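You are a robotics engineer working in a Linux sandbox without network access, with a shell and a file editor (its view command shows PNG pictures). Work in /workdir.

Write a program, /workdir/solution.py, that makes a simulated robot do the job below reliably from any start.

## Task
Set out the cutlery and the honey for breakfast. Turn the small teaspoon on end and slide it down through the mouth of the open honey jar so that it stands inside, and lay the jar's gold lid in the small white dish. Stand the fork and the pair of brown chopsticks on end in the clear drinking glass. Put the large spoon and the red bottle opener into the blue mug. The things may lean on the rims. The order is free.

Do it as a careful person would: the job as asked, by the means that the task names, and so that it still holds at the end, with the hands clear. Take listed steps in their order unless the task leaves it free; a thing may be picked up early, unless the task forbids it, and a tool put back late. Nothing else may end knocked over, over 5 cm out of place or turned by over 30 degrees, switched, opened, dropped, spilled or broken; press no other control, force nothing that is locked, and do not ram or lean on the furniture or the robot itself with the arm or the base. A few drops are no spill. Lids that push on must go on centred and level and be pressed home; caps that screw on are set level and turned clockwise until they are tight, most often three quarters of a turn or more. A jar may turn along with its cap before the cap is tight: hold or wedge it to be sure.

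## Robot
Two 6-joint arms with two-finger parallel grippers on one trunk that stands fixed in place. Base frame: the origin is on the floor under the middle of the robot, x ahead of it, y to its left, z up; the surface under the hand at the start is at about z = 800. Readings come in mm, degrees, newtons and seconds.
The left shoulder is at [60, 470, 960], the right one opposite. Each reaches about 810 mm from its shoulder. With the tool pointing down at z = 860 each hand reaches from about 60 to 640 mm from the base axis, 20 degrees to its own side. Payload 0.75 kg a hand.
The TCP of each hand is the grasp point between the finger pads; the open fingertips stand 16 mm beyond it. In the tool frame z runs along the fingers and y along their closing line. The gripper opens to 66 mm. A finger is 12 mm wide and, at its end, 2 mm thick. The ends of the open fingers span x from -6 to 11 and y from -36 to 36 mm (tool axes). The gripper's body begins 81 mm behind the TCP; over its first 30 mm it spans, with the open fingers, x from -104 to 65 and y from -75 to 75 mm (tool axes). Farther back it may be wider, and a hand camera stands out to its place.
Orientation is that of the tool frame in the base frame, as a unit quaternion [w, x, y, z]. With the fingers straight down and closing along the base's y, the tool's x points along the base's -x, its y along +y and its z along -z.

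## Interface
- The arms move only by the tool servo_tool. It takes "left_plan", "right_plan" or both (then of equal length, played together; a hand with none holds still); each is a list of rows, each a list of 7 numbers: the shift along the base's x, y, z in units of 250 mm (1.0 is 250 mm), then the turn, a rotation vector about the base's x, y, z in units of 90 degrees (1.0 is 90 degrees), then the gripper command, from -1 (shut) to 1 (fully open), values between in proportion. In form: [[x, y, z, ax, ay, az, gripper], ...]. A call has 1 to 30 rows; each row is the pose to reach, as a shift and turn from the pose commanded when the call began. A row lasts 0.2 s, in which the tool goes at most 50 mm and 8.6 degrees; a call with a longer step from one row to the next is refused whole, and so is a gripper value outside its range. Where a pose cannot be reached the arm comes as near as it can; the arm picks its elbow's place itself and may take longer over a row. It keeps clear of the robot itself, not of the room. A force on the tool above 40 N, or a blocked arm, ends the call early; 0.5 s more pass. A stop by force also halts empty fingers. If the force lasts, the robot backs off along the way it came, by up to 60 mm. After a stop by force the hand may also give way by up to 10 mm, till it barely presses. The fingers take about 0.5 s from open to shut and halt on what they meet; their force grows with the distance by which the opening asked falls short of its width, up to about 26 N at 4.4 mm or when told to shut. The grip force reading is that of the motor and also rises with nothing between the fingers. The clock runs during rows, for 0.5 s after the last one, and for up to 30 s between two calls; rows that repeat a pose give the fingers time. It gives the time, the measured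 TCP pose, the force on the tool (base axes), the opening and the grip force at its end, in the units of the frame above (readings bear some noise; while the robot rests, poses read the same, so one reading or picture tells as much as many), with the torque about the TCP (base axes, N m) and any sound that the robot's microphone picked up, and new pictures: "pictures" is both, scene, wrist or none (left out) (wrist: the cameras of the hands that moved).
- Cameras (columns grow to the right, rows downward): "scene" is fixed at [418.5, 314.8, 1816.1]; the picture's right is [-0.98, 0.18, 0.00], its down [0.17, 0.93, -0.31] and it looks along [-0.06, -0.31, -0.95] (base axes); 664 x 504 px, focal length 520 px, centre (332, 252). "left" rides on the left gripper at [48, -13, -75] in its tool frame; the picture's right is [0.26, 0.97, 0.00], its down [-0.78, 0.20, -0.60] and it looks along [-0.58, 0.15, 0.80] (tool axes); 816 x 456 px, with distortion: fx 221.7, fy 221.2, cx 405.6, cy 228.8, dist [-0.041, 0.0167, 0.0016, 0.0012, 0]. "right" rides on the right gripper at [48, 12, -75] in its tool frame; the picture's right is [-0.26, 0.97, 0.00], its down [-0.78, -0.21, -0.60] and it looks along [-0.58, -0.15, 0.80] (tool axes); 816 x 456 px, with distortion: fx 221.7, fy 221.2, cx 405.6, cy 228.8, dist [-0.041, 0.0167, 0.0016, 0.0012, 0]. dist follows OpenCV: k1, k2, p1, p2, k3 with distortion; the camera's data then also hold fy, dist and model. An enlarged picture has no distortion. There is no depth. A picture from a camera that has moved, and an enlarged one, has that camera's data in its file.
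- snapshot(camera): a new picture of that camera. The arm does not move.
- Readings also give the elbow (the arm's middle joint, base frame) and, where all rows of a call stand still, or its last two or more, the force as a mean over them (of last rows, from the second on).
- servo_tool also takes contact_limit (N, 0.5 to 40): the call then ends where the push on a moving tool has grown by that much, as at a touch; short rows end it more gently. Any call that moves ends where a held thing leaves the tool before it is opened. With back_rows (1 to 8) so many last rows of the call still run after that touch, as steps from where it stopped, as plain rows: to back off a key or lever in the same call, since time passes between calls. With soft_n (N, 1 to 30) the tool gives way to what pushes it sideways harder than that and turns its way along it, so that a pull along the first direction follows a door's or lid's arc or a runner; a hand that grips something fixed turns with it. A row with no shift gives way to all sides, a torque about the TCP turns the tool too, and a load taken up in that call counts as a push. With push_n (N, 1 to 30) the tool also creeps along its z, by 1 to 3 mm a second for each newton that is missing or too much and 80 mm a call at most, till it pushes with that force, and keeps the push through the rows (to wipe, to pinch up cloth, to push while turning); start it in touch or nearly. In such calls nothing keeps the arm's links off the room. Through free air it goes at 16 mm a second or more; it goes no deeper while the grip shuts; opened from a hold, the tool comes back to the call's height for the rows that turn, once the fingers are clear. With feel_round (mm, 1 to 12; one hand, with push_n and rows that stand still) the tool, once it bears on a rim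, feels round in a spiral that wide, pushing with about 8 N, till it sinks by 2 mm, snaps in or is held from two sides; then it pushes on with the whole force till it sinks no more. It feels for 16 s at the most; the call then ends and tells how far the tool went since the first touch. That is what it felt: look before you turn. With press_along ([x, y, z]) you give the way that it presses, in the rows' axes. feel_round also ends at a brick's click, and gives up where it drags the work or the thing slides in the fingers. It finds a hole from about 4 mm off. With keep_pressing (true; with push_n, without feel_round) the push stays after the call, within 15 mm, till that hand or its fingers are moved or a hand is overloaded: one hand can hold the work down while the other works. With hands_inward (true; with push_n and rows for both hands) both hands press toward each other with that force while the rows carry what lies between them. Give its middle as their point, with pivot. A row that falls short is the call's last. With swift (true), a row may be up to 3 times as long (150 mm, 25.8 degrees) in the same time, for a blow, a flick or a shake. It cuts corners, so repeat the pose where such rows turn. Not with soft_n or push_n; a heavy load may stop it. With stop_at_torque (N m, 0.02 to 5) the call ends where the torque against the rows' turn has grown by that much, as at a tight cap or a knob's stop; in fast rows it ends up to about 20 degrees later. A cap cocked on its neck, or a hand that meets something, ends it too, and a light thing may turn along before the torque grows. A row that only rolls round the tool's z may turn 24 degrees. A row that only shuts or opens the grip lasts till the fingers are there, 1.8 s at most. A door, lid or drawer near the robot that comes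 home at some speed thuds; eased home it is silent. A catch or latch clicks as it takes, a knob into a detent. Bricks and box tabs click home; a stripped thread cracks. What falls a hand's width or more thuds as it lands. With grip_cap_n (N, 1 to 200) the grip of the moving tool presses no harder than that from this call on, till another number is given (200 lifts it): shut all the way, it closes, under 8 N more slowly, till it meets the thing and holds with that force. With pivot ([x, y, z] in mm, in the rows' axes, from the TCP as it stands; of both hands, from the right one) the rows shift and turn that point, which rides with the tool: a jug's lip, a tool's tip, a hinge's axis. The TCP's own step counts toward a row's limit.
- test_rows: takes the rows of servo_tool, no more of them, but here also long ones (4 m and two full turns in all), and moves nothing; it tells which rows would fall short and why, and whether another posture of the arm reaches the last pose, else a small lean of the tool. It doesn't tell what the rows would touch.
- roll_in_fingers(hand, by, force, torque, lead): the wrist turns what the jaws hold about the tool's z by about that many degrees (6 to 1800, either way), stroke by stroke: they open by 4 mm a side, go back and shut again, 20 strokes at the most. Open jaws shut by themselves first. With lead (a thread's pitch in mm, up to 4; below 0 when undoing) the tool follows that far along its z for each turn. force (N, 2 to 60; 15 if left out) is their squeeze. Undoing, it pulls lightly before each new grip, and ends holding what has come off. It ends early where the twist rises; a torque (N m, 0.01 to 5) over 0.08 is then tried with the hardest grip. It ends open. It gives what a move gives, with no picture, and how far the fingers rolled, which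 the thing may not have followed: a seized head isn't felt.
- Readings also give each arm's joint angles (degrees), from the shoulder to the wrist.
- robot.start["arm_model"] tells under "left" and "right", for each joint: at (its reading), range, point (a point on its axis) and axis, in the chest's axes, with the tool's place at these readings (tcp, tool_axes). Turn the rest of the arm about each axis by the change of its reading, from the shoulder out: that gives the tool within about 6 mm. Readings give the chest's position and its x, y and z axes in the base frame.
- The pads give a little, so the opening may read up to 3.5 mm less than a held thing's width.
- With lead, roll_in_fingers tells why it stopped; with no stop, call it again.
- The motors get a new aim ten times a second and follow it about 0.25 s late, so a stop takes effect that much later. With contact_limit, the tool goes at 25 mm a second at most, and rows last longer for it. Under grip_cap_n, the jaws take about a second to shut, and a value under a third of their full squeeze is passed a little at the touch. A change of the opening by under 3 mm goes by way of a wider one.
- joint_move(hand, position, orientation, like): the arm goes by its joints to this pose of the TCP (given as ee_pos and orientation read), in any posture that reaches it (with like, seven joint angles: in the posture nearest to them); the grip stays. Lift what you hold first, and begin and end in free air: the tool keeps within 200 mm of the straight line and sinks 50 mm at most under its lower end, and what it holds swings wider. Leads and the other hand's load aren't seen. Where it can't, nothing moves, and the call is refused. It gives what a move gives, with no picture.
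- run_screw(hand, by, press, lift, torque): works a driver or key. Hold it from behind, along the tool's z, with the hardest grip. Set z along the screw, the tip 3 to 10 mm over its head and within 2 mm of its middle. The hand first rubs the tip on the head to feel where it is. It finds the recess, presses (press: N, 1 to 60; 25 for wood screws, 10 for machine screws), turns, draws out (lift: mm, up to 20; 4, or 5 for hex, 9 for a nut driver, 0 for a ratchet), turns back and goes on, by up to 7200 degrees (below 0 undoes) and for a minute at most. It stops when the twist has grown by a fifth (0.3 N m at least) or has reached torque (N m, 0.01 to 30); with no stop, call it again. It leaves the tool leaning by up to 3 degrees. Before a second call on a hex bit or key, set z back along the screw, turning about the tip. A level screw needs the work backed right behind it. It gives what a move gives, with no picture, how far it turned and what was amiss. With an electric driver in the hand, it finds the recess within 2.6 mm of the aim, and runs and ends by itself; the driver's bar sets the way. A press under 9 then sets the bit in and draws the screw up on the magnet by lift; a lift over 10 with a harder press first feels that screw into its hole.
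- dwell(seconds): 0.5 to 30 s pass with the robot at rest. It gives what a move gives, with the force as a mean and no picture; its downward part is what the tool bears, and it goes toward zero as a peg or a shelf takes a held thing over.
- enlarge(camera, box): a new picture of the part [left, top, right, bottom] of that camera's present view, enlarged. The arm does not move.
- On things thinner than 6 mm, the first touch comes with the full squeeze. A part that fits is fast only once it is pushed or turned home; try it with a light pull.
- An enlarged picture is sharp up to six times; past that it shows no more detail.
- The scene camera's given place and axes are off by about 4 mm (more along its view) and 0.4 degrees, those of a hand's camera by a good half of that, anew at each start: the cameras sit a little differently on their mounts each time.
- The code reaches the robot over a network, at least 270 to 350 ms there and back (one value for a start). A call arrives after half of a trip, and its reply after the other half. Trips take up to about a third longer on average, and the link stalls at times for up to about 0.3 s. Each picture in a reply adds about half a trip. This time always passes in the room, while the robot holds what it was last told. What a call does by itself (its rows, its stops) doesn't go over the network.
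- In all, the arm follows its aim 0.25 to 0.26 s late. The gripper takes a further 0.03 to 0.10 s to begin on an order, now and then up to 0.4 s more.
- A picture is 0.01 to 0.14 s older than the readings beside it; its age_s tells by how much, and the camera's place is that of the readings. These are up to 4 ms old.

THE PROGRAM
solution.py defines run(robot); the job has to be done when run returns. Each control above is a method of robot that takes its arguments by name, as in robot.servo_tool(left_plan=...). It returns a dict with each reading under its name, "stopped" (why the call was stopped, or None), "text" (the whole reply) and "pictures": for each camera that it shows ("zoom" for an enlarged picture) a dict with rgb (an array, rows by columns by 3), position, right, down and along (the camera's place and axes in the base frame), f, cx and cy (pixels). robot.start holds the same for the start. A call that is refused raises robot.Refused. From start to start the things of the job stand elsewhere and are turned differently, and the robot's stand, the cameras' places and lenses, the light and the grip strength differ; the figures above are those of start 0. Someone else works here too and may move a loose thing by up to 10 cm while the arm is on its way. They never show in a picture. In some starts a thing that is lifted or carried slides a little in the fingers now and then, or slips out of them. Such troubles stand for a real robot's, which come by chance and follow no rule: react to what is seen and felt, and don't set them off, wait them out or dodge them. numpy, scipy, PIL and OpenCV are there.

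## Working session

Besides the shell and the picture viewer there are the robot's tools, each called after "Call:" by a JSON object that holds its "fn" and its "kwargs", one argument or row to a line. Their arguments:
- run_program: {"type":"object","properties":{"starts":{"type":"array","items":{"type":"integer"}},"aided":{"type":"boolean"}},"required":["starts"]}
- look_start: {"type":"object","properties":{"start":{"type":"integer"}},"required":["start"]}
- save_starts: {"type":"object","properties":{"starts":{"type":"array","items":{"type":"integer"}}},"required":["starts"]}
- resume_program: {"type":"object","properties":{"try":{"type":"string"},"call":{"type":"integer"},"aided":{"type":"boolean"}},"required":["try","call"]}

Start 0 reads:
t: 0.0
left_ee_pos: [305.5, 179.2, 1128.8]
left_orientation: [-0.004, 0.0, 1.0, 0.004]
left_wrist_force: [0.5, -0.3, 0.5]
left_wrist_torque: [-0.02, 0.01, -0.01]
left_opening: 66.0
left_finger_force: 0.1
left_joint angles: [49.8, 6.6, 0.0, 68.5, 0.1, 105.7, 49.7]
left_elbow: [117.2, 397.3, 1249.5]
right_ee_pos: [280.0, -73.4, 1081.0]
right_orientation: [-0.004, -0.001, 1.0, -0.005]
right_wrist_force: [0.4, 1.0, 1.0]
right_wrist_torque: [-0.01, 0.05, -0.03]
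right_opening: 65.9
right_finger_force: 0.0
right_joint angles: [60.9, 20.8, 0.0, 57.4, 0.1, 102.5, 60.8]
right_elbow: [139.3, -328.1, 1221.5]
chest position: [-0.1, -0.1, 959.9]
chest axes: [[1.0, -0.0002, 0.0], [0.0002, 1.0, 0.0], [0.0, 0.0, 1.0]]
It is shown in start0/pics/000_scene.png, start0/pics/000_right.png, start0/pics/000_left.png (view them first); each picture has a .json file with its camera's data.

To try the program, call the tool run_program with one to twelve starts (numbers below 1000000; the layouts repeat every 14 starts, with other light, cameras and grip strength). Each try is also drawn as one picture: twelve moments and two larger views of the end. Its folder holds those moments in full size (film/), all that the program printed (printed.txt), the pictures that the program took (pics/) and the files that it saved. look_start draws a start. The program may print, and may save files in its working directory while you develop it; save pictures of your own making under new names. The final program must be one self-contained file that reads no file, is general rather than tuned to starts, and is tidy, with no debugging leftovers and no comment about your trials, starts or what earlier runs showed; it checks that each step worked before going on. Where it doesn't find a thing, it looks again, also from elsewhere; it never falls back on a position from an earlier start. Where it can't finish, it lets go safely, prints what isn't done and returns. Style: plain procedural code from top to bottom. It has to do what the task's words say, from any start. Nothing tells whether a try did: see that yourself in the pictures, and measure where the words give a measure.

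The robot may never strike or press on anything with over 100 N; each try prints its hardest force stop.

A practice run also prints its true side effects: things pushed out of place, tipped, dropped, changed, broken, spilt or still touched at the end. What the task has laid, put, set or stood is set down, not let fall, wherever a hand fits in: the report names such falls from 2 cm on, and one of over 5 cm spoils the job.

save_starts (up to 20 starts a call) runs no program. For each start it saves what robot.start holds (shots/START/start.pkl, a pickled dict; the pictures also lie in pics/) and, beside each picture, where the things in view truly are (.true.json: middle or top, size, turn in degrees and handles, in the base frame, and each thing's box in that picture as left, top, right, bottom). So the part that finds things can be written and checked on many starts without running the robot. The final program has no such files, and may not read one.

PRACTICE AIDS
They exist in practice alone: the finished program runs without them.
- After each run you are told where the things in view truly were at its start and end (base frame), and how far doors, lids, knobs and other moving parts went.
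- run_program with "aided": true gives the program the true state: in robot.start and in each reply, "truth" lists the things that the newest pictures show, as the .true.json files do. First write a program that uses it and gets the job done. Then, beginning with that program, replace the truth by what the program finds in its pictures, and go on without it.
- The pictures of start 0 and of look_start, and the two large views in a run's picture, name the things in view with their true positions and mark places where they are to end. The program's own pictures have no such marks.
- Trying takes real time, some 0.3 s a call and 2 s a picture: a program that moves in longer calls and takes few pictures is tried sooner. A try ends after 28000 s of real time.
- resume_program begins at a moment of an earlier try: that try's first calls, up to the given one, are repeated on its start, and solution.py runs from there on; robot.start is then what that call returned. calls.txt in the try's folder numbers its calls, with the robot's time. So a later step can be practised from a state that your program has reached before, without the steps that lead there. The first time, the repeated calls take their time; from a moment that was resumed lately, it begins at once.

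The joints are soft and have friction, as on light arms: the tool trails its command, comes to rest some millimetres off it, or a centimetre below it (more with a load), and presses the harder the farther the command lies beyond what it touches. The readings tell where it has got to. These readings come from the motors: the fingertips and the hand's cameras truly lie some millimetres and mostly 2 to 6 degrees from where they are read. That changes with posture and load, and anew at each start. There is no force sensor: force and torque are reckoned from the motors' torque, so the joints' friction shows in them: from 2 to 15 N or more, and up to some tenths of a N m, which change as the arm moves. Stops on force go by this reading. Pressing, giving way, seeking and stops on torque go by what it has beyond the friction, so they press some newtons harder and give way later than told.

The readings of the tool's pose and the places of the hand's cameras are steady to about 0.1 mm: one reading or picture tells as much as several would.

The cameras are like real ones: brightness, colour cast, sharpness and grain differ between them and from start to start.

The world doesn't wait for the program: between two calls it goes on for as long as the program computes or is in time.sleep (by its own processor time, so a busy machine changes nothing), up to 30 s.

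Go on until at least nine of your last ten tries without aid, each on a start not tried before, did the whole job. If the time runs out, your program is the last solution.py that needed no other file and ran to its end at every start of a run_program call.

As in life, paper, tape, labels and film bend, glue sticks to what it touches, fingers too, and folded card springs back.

```bash
cd /workdir; ls -laR . | head -50; cat start0/pics/*.json; nproc; free -g; python3 -V; pip list 2>/dev/null
```

```text
.:
total 16
drwxr-xr-x  4 agent agent 4096 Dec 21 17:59 .
drwxr-xr-x 22 root  root  4096 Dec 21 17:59 ..
drwxr-xr-x  2 agent agent 4096 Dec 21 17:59 pics
drwxr-xr-x  3 agent agent 4096 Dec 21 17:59 start0

./pics:
total 8
drwxr-xr-x 2 agent agent 4096 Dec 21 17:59 .
drwxr-xr-x 4 agent agent 4096 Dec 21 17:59 ..

./start0:
total 12
drwxr-xr-x 3 agent agent 4096 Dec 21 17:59 .
drwxr-xr-x 4 agent agent 4096 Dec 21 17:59 ..
drwxr-xr-x 2 agent agent 4096 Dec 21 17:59 pics

./start0/pics:
total 1256
drwxr-xr-x 2 agent agent   4096 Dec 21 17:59 .
drwxr-xr-x 3 agent agent   4096 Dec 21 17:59 ..
-rw-r--r-- 1 agent agent    272 Jan  1  1970 000_left.json
-rw-r--r-- 1 agent agent 423602 Jan  1  1970 000_left.png
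-rw-r--r-- 1 agent agent    273 Jan  1  1970 000_right.json
-rw-r--r-- 1 agent agent 415996 Jan  1  1970 000_right.png
-rw-r--r-- 1 agent agent    196 Jan  1  1970 000_scene.json
-rw-r--r-- 1 agent agent 419229 Jan  1  1970 000_scene.png
{"position": [258.6, 165.5, 1204.6], "right": [-0.2553, 0.9668, 0.0123], "down": [0.7804, 0.1985, 0.5929], "along": [0.5707, 0.161, -0.8052], "f": 221.7, "cx": 405.6, "cy": 228.8, "fy": 221.2, "dist": [-0.041, 0.0167, 0.0016, 0.0012, 0], "model": "radial", "age_s": 0.021}{"position": [232.0, -60.6, 1156.2], "right": [0.2539, 0.9672, -0.0097], "down": [0.78, -0.1989, 0.5934], "along": [0.5721, -0.1583, -0.8048], "f": 221.7, "cx": 405.6, "cy": 228.8, "fy": 221.2, "dist": [-0.041, 0.0167, 0.0016, 0.0012, 0], "model": "radial", "age_s": 0.041}{"position": [418.5, 314.8, 1816.1], "right": [-0.9834, 0.1814, 0.0], "down": [0.1723, 0.9341, -0.3127], "along": [-0.0567, -0.3075, -0.9498], "f": 520.0, "cx": 332.0, "cy": 252.0, "age_s": 0.027}2
               total        used        free      shared  buff/cache   available
Mem:               3           0           3           0           0           3
Swap:              0           0           0
Python 3.13.15
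```

View /workdir/start0/pics/000_scene.png

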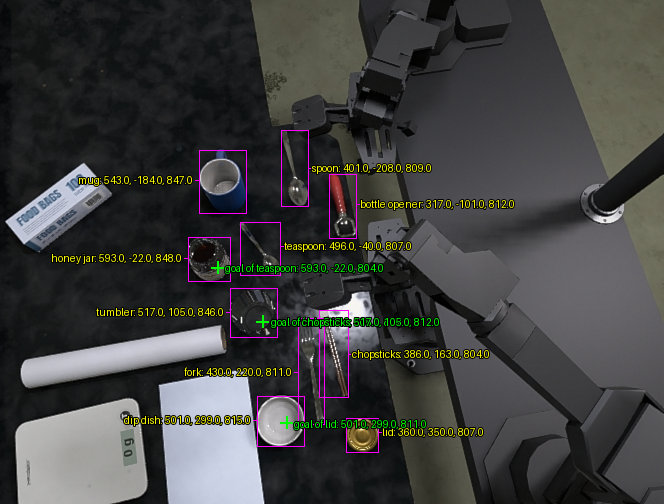

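View /workdir/start0/pics/000_right.png

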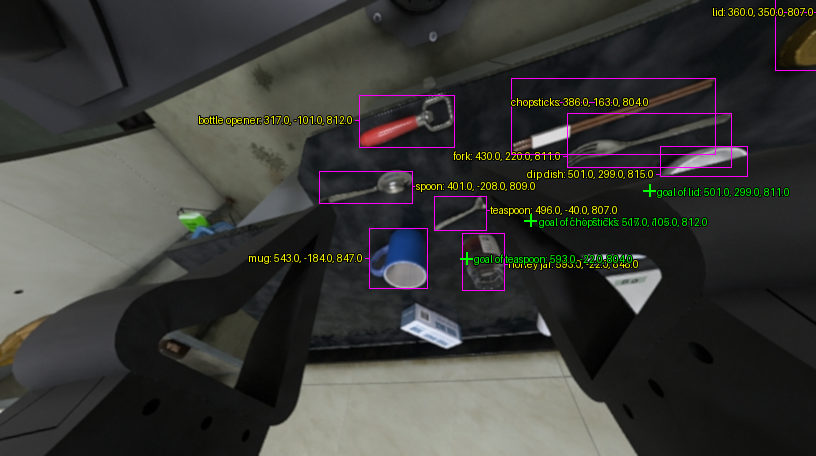

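View /workdir/start0/pics/000_left.png

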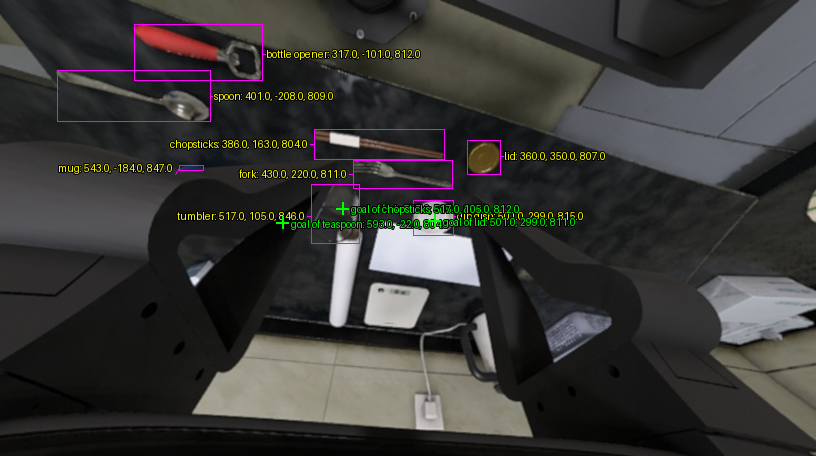

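Call:
{"fn": "save_starts", "kwargs": {
  "starts": [0,1,2,3,4,5,6,7,8,9,10,11,12,13]
}}

```text
shots/0: start.pkl, pics/000_scene.true.json, pics/000_right.true.json, pics/000_left.true.json
shots/1: start.pkl, pics/000_scene.true.json, pics/000_right.true.json, pics/000_left.true.json
shots/2: start.pkl, pics/000_scene.true.json, pics/000_right.true.json, pics/000_left.true.json
shots/3: start.pkl, pics/000_scene.true.json, pics/000_right.true.json, pics/000_left.true.json
shots/4: start.pkl, pics/000_scene.true.json, pics/000_right.true.json, pics/000_left.true.json
shots/5: start.pkl, pics/000_scene.true.json, pics/000_right.true.json, pics/000_left.true.json
shots/6: start.pkl, pics/000_scene.true.json, pics/000_right.true.json, pics/000_left.true.json
shots/7: start.pkl, pics/000_scene.true.json, pics/000_right.true.json, pics/000_left.true.json
shots/8: start.pkl, pics/000_scene.true.json, pics/000_right.true.json, pics/000_left.true.json
shots/9: start.pkl, pics/000_scene.true.json, pics/000_right.true.json, pics/000_left.true.json
shots/10: start.pkl, pics/000_scene.true.json, pics/000_right.true.json, pics/000_left.true.json
shots/11: start.pkl, pics/000_scene.true.json, pics/000_right.true.json, pics/000_left.true.json
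shots/12: start.pkl, pics/000_scene.true.json, pics/000_right.true.json, pics/000_left.true.json
shots/13: start.pkl, pics/000_scene.true.json, pics/000_right.true.json, pics/000_left.true.json
```

```bash
cd /workdir; ls -R shots | head -30; python3 -c "
import numpy, scipy, cv2, PIL; print(numpy.__version__, scipy.__version__, cv2.__version__, PIL.__version__)"; python3 -c "import torch" ; python3 -c "import sklearn"; python3 -c "import matplotlib"; which gcc g++ cc; python3 -c "help('modules')" 2>/dev/null | tail -80
```

```text
shots:
0
1
10
11
12
13
2
3
4
5
6
7
8
9

shots/0:
pics
start.pkl

shots/0/pics:
000_left.json
000_left.png
000_left.true.json
000_right.json
000_right.png
000_right.true.json
000_scene.json
000_scene.png
000_scene.true.json
2.3.5 1.16.1 4.12.0 12.3.0
__future__          _string             fileinput           resource
__hello__           _strptime           fnmatch             rlcompleter
__phello__          _struct             fractions           robot_link
_abc                _suggestions        fsspec              runpy
_aix_support        _symtable           ftplib              sched
_android_support    _sysconfig          functools           scipy
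_apple_support      _sysconfigdata__linux_x86_64-linux-gnu gc                  secrets
_ast                _testbuffer         genericpath         select
_asyncio            _testcapi           getopt              selectors
_bisect             _testclinic         getpass             shelve
_blake2             _testclinic_limited gettext             shlex
_bz2                _testexternalinspection glfw                shutil
_codecs             _testimportmultiple glob                signal
_codecs_cn          _testinternalcapi   graphlib            site
_codecs_hk          _testlimitedcapi    grp                 smtplib
_codecs_iso2022     _testmultiphase     gzip                socket
_codecs_jp          _testsinglephase    hashlib             socketserver
_codecs_kr          _thread             heapq               sqlite3
_codecs_tw          _threading_local    hmac                sre_compile
_collections        _tokenize           html                sre_constants
_collections_abc    _tracemalloc        http                sre_parse
_colorize           _typing             idlelib             ssl
_compat_pickle      _uuid               imaplib             stat
_compression        _warnings           importlib           statistics
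_contextvars        _weakref            importlib_resources string
_csv                _weakrefset         inspect             stringprep
_ctypes             _xxtestfuzz         io                  struct
_ctypes_test        _zoneinfo           ipaddress           subprocess
_curses             abc                 itertools           symtable
_curses_panel       absl                json                sys
_datetime           antigravity         keyword             sysconfig
_dbm                argparse            linecache           syslog
_decimal            array               locale              tabnanny
_elementtree        ast                 logging             tarfile
_functools          asyncio             lzma                tempfile
_gdbm               atexit              mailbox             termios
_hashlib            base64              marshal             test
_heapq              bdb                 math                textwrap
_imp                binascii            mimetypes           this
_interpchannels     bisect              mmap                threading
_interpqueues       builtins            modulefinder        time
_interpreters       bz2                 mujoco              timeit
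_io                 cProfile            multiprocessing     tkinter
_ios_support        calendar            netrc               token
_json               cmath               ntpath              tokenize
_locale             cmd                 nturl2path          tomllib
_lsprof             code                numbers             trace
_lzma               codecs              numpy               traceback
_markupbase         codeop              opcode              tracemalloc
_md5                collections         operator            tty
_multibytecodec     colorsys            optparse            turtle
_multiprocessing    compileall          os                  turtledemo
_opcode             concurrent          pathlib             types
_opcode_metadata    configparser        pdb                 typing
_operator           contextlib          pickle              typing_extensions
_osx_support        contextvars         pickletools         unicodedata
_pickle             copy                pkgutil             unittest
_posixshmem         copyreg             platform            urllib
_posixsubprocess    csv                 plistlib            uuid
_py_abc             ctypes              poplib              venv
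_pydatetime         curses              posix               warnings
_pydecimal          cv2                 posixpath           wave
_pyio               dataclasses         pprint              weakref
_pylong             datetime            profile             webbrowser
_pyrepl             dbm                 pstats              wsgiref
_queue              decimal             pty                 xml
_random             difflib             pwd                 xmlrpc
_sha1               dis                 py_compile          xxlimited
_sha2               doctest             pyclbr              xxlimited_35
_sha3               email               pydoc               xxsubtype
_signal             encodings           pydoc_data          zipapp
_sitebuiltins       ensurepip           pyexpat             zipfile
_socket             enum                queue               zipimport
_sqlite3            errno               quopri              zipp
_sre                etils               random              zlib
_ssl                faulthandler        re                  zoneinfo

Enter any module name to get more help.  Or, type "modules spam" to search
for modules whose name or summary contain the string "spam".
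Traceback (most recent call last):
  File "<string>", line 1, in <module>
    import torch
ModuleNotFoundError: No module named 'torch'
Traceback (most recent call last):
  File "<string>", line 1, in <module>
    import sklearn
ModuleNotFoundError: No module named 'sklearn'
Traceback (most recent call last):
  File "<string>", line 1, in <module>
    import matplotlib
ModuleNotFoundError: No module named 'matplotlib'
which: no gcc in (/usr/local/sbin:/usr/local/bin:/usr/sbin:/usr/bin:/sbin:/bin)
which: no g++ in (/usr/local/sbin:/usr/local/bin:/usr/sbin:/usr/bin:/sbin:/bin)
which: no cc in (/usr/local/sbin:/usr/local/bin:/usr/sbin:/usr/bin:/sbin:/bin)
```

```bash
cd /workdir; cat shots/0/pics/000_scene.true.json; echo; python3 -c "
import pickle, numpy as np
s=pickle.load(open('shots/0/start.pkl','rb'))
for k,v in s.items():
    if k=='pictures':
        for c,p in v.items(): print(c,{a:(b if a!='rgb' else b.shape) for a,b in p.items()})
    else: print(k, v)
"
python3 -c "
import cv2, numpy as np
ims=[cv2.imread(f'shots/{i}/pics/000_scene.png') for i in range(14)]
print([i.shape for i in ims])
for k in range(3):
    sub=ims[k*6:k*6+6]
    while len(sub)<6: sub.append(np.zeros_like(ims[0]))
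    cv2.imwrite(f'pics/m{k}.png', np.vstack([np.hstack(sub[:3]),np.hstack(sub[3:])]))
"
```

```text
{"time_s": 0.0, "things": [{"name": "teaspoon", "centre": [496.0, -40.0, 807.0], "size": [140.0, 29.0, 14.0], "yaw": 115.0, "tilt": 0, "foot_top_z": [800.0, 814.0], "handles": [[504.0, -58.0, 807.0]], "box": [240, 222, 280, 275]}, {"name": "honey jar", "top": [593.0, -22.0, 804.0], "size": [48.0, 48.0], "yaw": 171.0}, {"name": "fork", "centre": [430.0, 220.0, 811.0], "size": [195.0, 25.0, 22.0], "yaw": -90.0, "tilt": 0, "foot_top_z": [800.0, 822.0], "handles": [[430.0, 247.0, 807.0]], "box": [298, 318, 324, 424]}, {"name": "tumbler", "top": [517.0, 105.0, 812.0], "size": [49.0, 49.0], "yaw": -27.0}, {"name": "chopsticks", "centre": [386.0, 163.0, 804.0], "size": [230.0, 17.0, 8.0], "yaw": 95.0, "tilt": 0, "foot_top_z": [800.0, 809.0], "box": [319, 310, 348, 397]}, {"name": "bottle opener", "centre": [317.0, -101.0, 812.0], "size": [140.0, 41.0, 23.0], "yaw": 92.0, "tilt": 0, "foot_top_z": [800.0, 823.0], "handles": [[318.0, -132.0, 811.0]], "box": [329, 174, 356, 238]}, {"name": "spoon", "centre": [401.0, -208.0, 809.0], "size": [189.0, 39.0, 18.0], "yaw": 93.0, "tilt": 0, "foot_top_z": [800.0, 818.0], "handles": [[402.0, -234.0, 808.0]], "box": [281, 130, 308, 206]}, {"name": "lid", "centre": [360.0, 350.0, 807.0], "size": [60.0, 59.0, 14.0], "yaw": -90.0, "tilt": 0, "foot_top_z": [800.0, 814.0], "box": [346, 418, 378, 452]}, {"name": "dip dish", "centre": [501.0, 299.0, 815.0], "size": [85.0, 83.0, 30.0], "yaw": 94.0, "tilt": 0, "foot_top_z": [800.0, 830.0], "box": [257, 396, 304, 446]}, {"name": "mug", "centre": [543.0, -184.0, 847.0], "size": [116.0, 78.0, 95.0], "yaw": -94.0, "tilt": 0, "foot_top_z": [800.0, 895.0], "handles": [[539.0, -237.0, 855.0]], "box": [199, 150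, 246, 213]}, {"name": "tumbler", "centre": [517.0, 105.0, 846.0], "size": [80.0, 78.0, 92.0], "yaw": -27.0, "tilt": 0, "foot_top_z": [800.0, 892.0], "box": [230, 288, 277, 337]}, {"name": "honey jar", "centre": [593.0, -22.0, 848.0], "size": [70.0, 70.0, 96.0], "yaw": 171.0, "tilt": 0, "foot_top_z": [800.0, 896.0], "box": [188, 237, 230, 281]}]}
stopped None
text t: 0.0
left_ee_pos: [305.5, 179.2, 1128.8]
left_orientation: [-0.004, 0.0, 1.0, 0.004]
left_wrist_force: [0.5, -0.3, 0.5]
left_wrist_torque: [-0.02, 0.01, -0.01]
left_opening: 66.0
left_finger_force: 0.1
left_joint angles: [49.8, 6.6, 0.0, 68.5, 0.1, 105.7, 49.7]
left_elbow: [117.2, 397.3, 1249.5]
right_ee_pos: [280.0, -73.4, 1081.0]
right_orientation: [-0.004, -0.001, 1.0, -0.005]
right_wrist_force: [0.4, 1.0, 1.0]
right_wrist_torque: [-0.01, 0.05, -0.03]
right_opening: 65.9
right_finger_force: 0.0
right_joint angles: [60.9, 20.8, 0.0, 57.4, 0.1, 102.5, 60.8]
right_elbow: [139.3, -328.1, 1221.5]
chest position: [-0.1, -0.1, 959.9]
chest axes: [[1.0, -0.0002, 0.0], [0.0002, 1.0, 0.0], [0.0, 0.0, 1.0]]
t 0.0
left_ee_pos [305.5, 179.2, 1128.8]
left_orientation [-0.004, 0.0, 1.0, 0.004]
left_wrist_force [0.5, -0.3, 0.5]
left_wrist_torque [-0.02, 0.01, -0.01]
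left_opening 66.0
left_finger_force 0.1
left_joint angles [49.8, 6.6, 0.0, 68.5, 0.1, 105.7, 49.7]
left_elbow [117.2, 397.3, 1249.5]
right_ee_pos [280.0, -73.4, 1081.0]
right_orientation [-0.004, -0.001, 1.0, -0.005]
right_wrist_force [0.4, 1.0, 1.0]
right_wrist_torque [-0.01, 0.05, -0.03]
right_opening 65.9
right_finger_force 0.0
right_joint angles [60.9, 20.8, 0.0, 57.4, 0.1, 102.5, 60.8]
right_elbow [139.3, -328.1, 1221.5]
chest position [-0.1, -0.1, 959.9]
chest axes [[1.0, -0.0002, 0.0], [0.0002, 1.0, 0.0], [0.0, 0.0, 1.0]]
scene {'position': array([ 418.5,  314.8, 1816.1]), 'right': array([-0.9834,  0.1814,  0.    ]), 'down': array([ 0.1723,  0.9341, -0.3127]), 'along': array([-0.0567, -0.3075, -0.9498]), 'f': 520.0, 'cx': 332.0, 'cy': 252.0, 'age_s': 0.027, 'rgb': (504, 664, 3)}
right {'position': array([ 232. ,  -60.6, 1156.2]), 'right': array([ 0.2539,  0.9672, -0.0097]), 'down': array([ 0.78  , -0.1989,  0.5934]), 'along': array([ 0.5721, -0.1583, -0.8048]), 'f': 221.7, 'cx': 405.6, 'cy': 228.8, 'fy': 221.2, 'dist': array([-0.041 ,  0.0167,  0.0016,  0.0012,  0.    ]), 'model': 'radial', 'age_s': 0.041, 'rgb': (456, 816, 3)}
left {'position': array([ 258.6,  165.5, 1204.6]), 'right': array([-0.2553,  0.9668,  0.0123]), 'down': array([0.7804, 0.1985, 0.5929]), 'along': array([ 0.5707,  0.161 , -0.8052]), 'f': 221.7, 'cx': 405.6, 'cy': 228.8, 'fy': 221.2, 'dist': array([-0.041 ,  0.0167,  0.0016,  0.0012,  0.    ]), 'model': 'radial', 'age_s': 0.021, 'rgb': (456, 816, 3)}
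arm_model {'left': {'at': [49.79, 6.58, 0.0, 68.48, 0.07, 105.68, 49.74], 'range': [[-175.0, 175.0], [-104.0, 70.0], [0.0, 0.0], [2.0, 178.0], [-175.0, 175.0], [-105.0, 126.0], [-175.0, 175.0]], 'point': [[60.0, 470.0, -48.0], [60.0, 470.0, 0.0], [60.0, 470.0, 0.0], [120.4, 398.6, 291.2], [245.1, 251.0, 342.8], [307.5, 177.2, 368.6], [306.5, 178.2, 263.8]], 'axis': [[0.0, 0.0, -1.0], [0.7637, 0.6456, 0.0], [0.0, 0.0, 0.0], [0.7637, 0.6456, 0.0], [-0.6238, 0.7379, -0.2579], [0.7639, 0.6453, -0.0012], [0.0092, -0.0091, 0.9999]], 'slides': [False, False, False, False, False, False, False], 'tcp': [305.7, 179.0, 168.8], 'tool_axes': [[-1.0, 0.0004, 0.0084], [0.0005, 1.0, 0.0091], [-0.0084, 0.0091, -0.9999]]}, 'right': {'at': [60.92, 20.82, 0.0, 57.37, 0.12, 102.51, 60.79], 'range': [[-175.0, 175.0], [-104.0, 70.0], [0.0, 0.0], [2.0, 178.0], [-175.0, 175.0], [-105.0, 126.0], [-175.0, 175.0]], 'point': [[60.0, -470.0, -48.1], [60.0, -470.0, 0.0], [60.0, -470.0, 0.0], [138.9, -328.2, 259.3], [234.0, -157.1, 300.2], [281.6, -71.6, 320.7], [280.8, -72.6, 216.0]], 'axis': [[0.0, 0.0, 1.0], [-0.8739, 0.486, 0.0], [0.0, 0.0, 0.0], [-0.8739, 0.486, 0.0], [0.4757, 0.8554, 0.2048], [-0.8742, 0.4856, 0.002], [-0.0077, -0.0097, -0.9999]], 'slides': [False, False, False, False, False, False, False], 'tcp': [280.1, -73.5, 121.0], 'tool_axes': [[-1.0, -0.002, 0.0069], [-0.002, 1.0, -0.0096], [-0.0069, -0.0096, -0.9999]]}}
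[(504, 664, 3), (504, 664, 3), (504, 664, 3), (504, 664, 3), (504, 664, 3), (504, 664, 3), (504, 664, 3), (504, 664, 3), (504, 664, 3), (504, 664, 3), (504, 664, 3), (504, 664, 3), (504, 664, 3), (504, 664, 3)]
```

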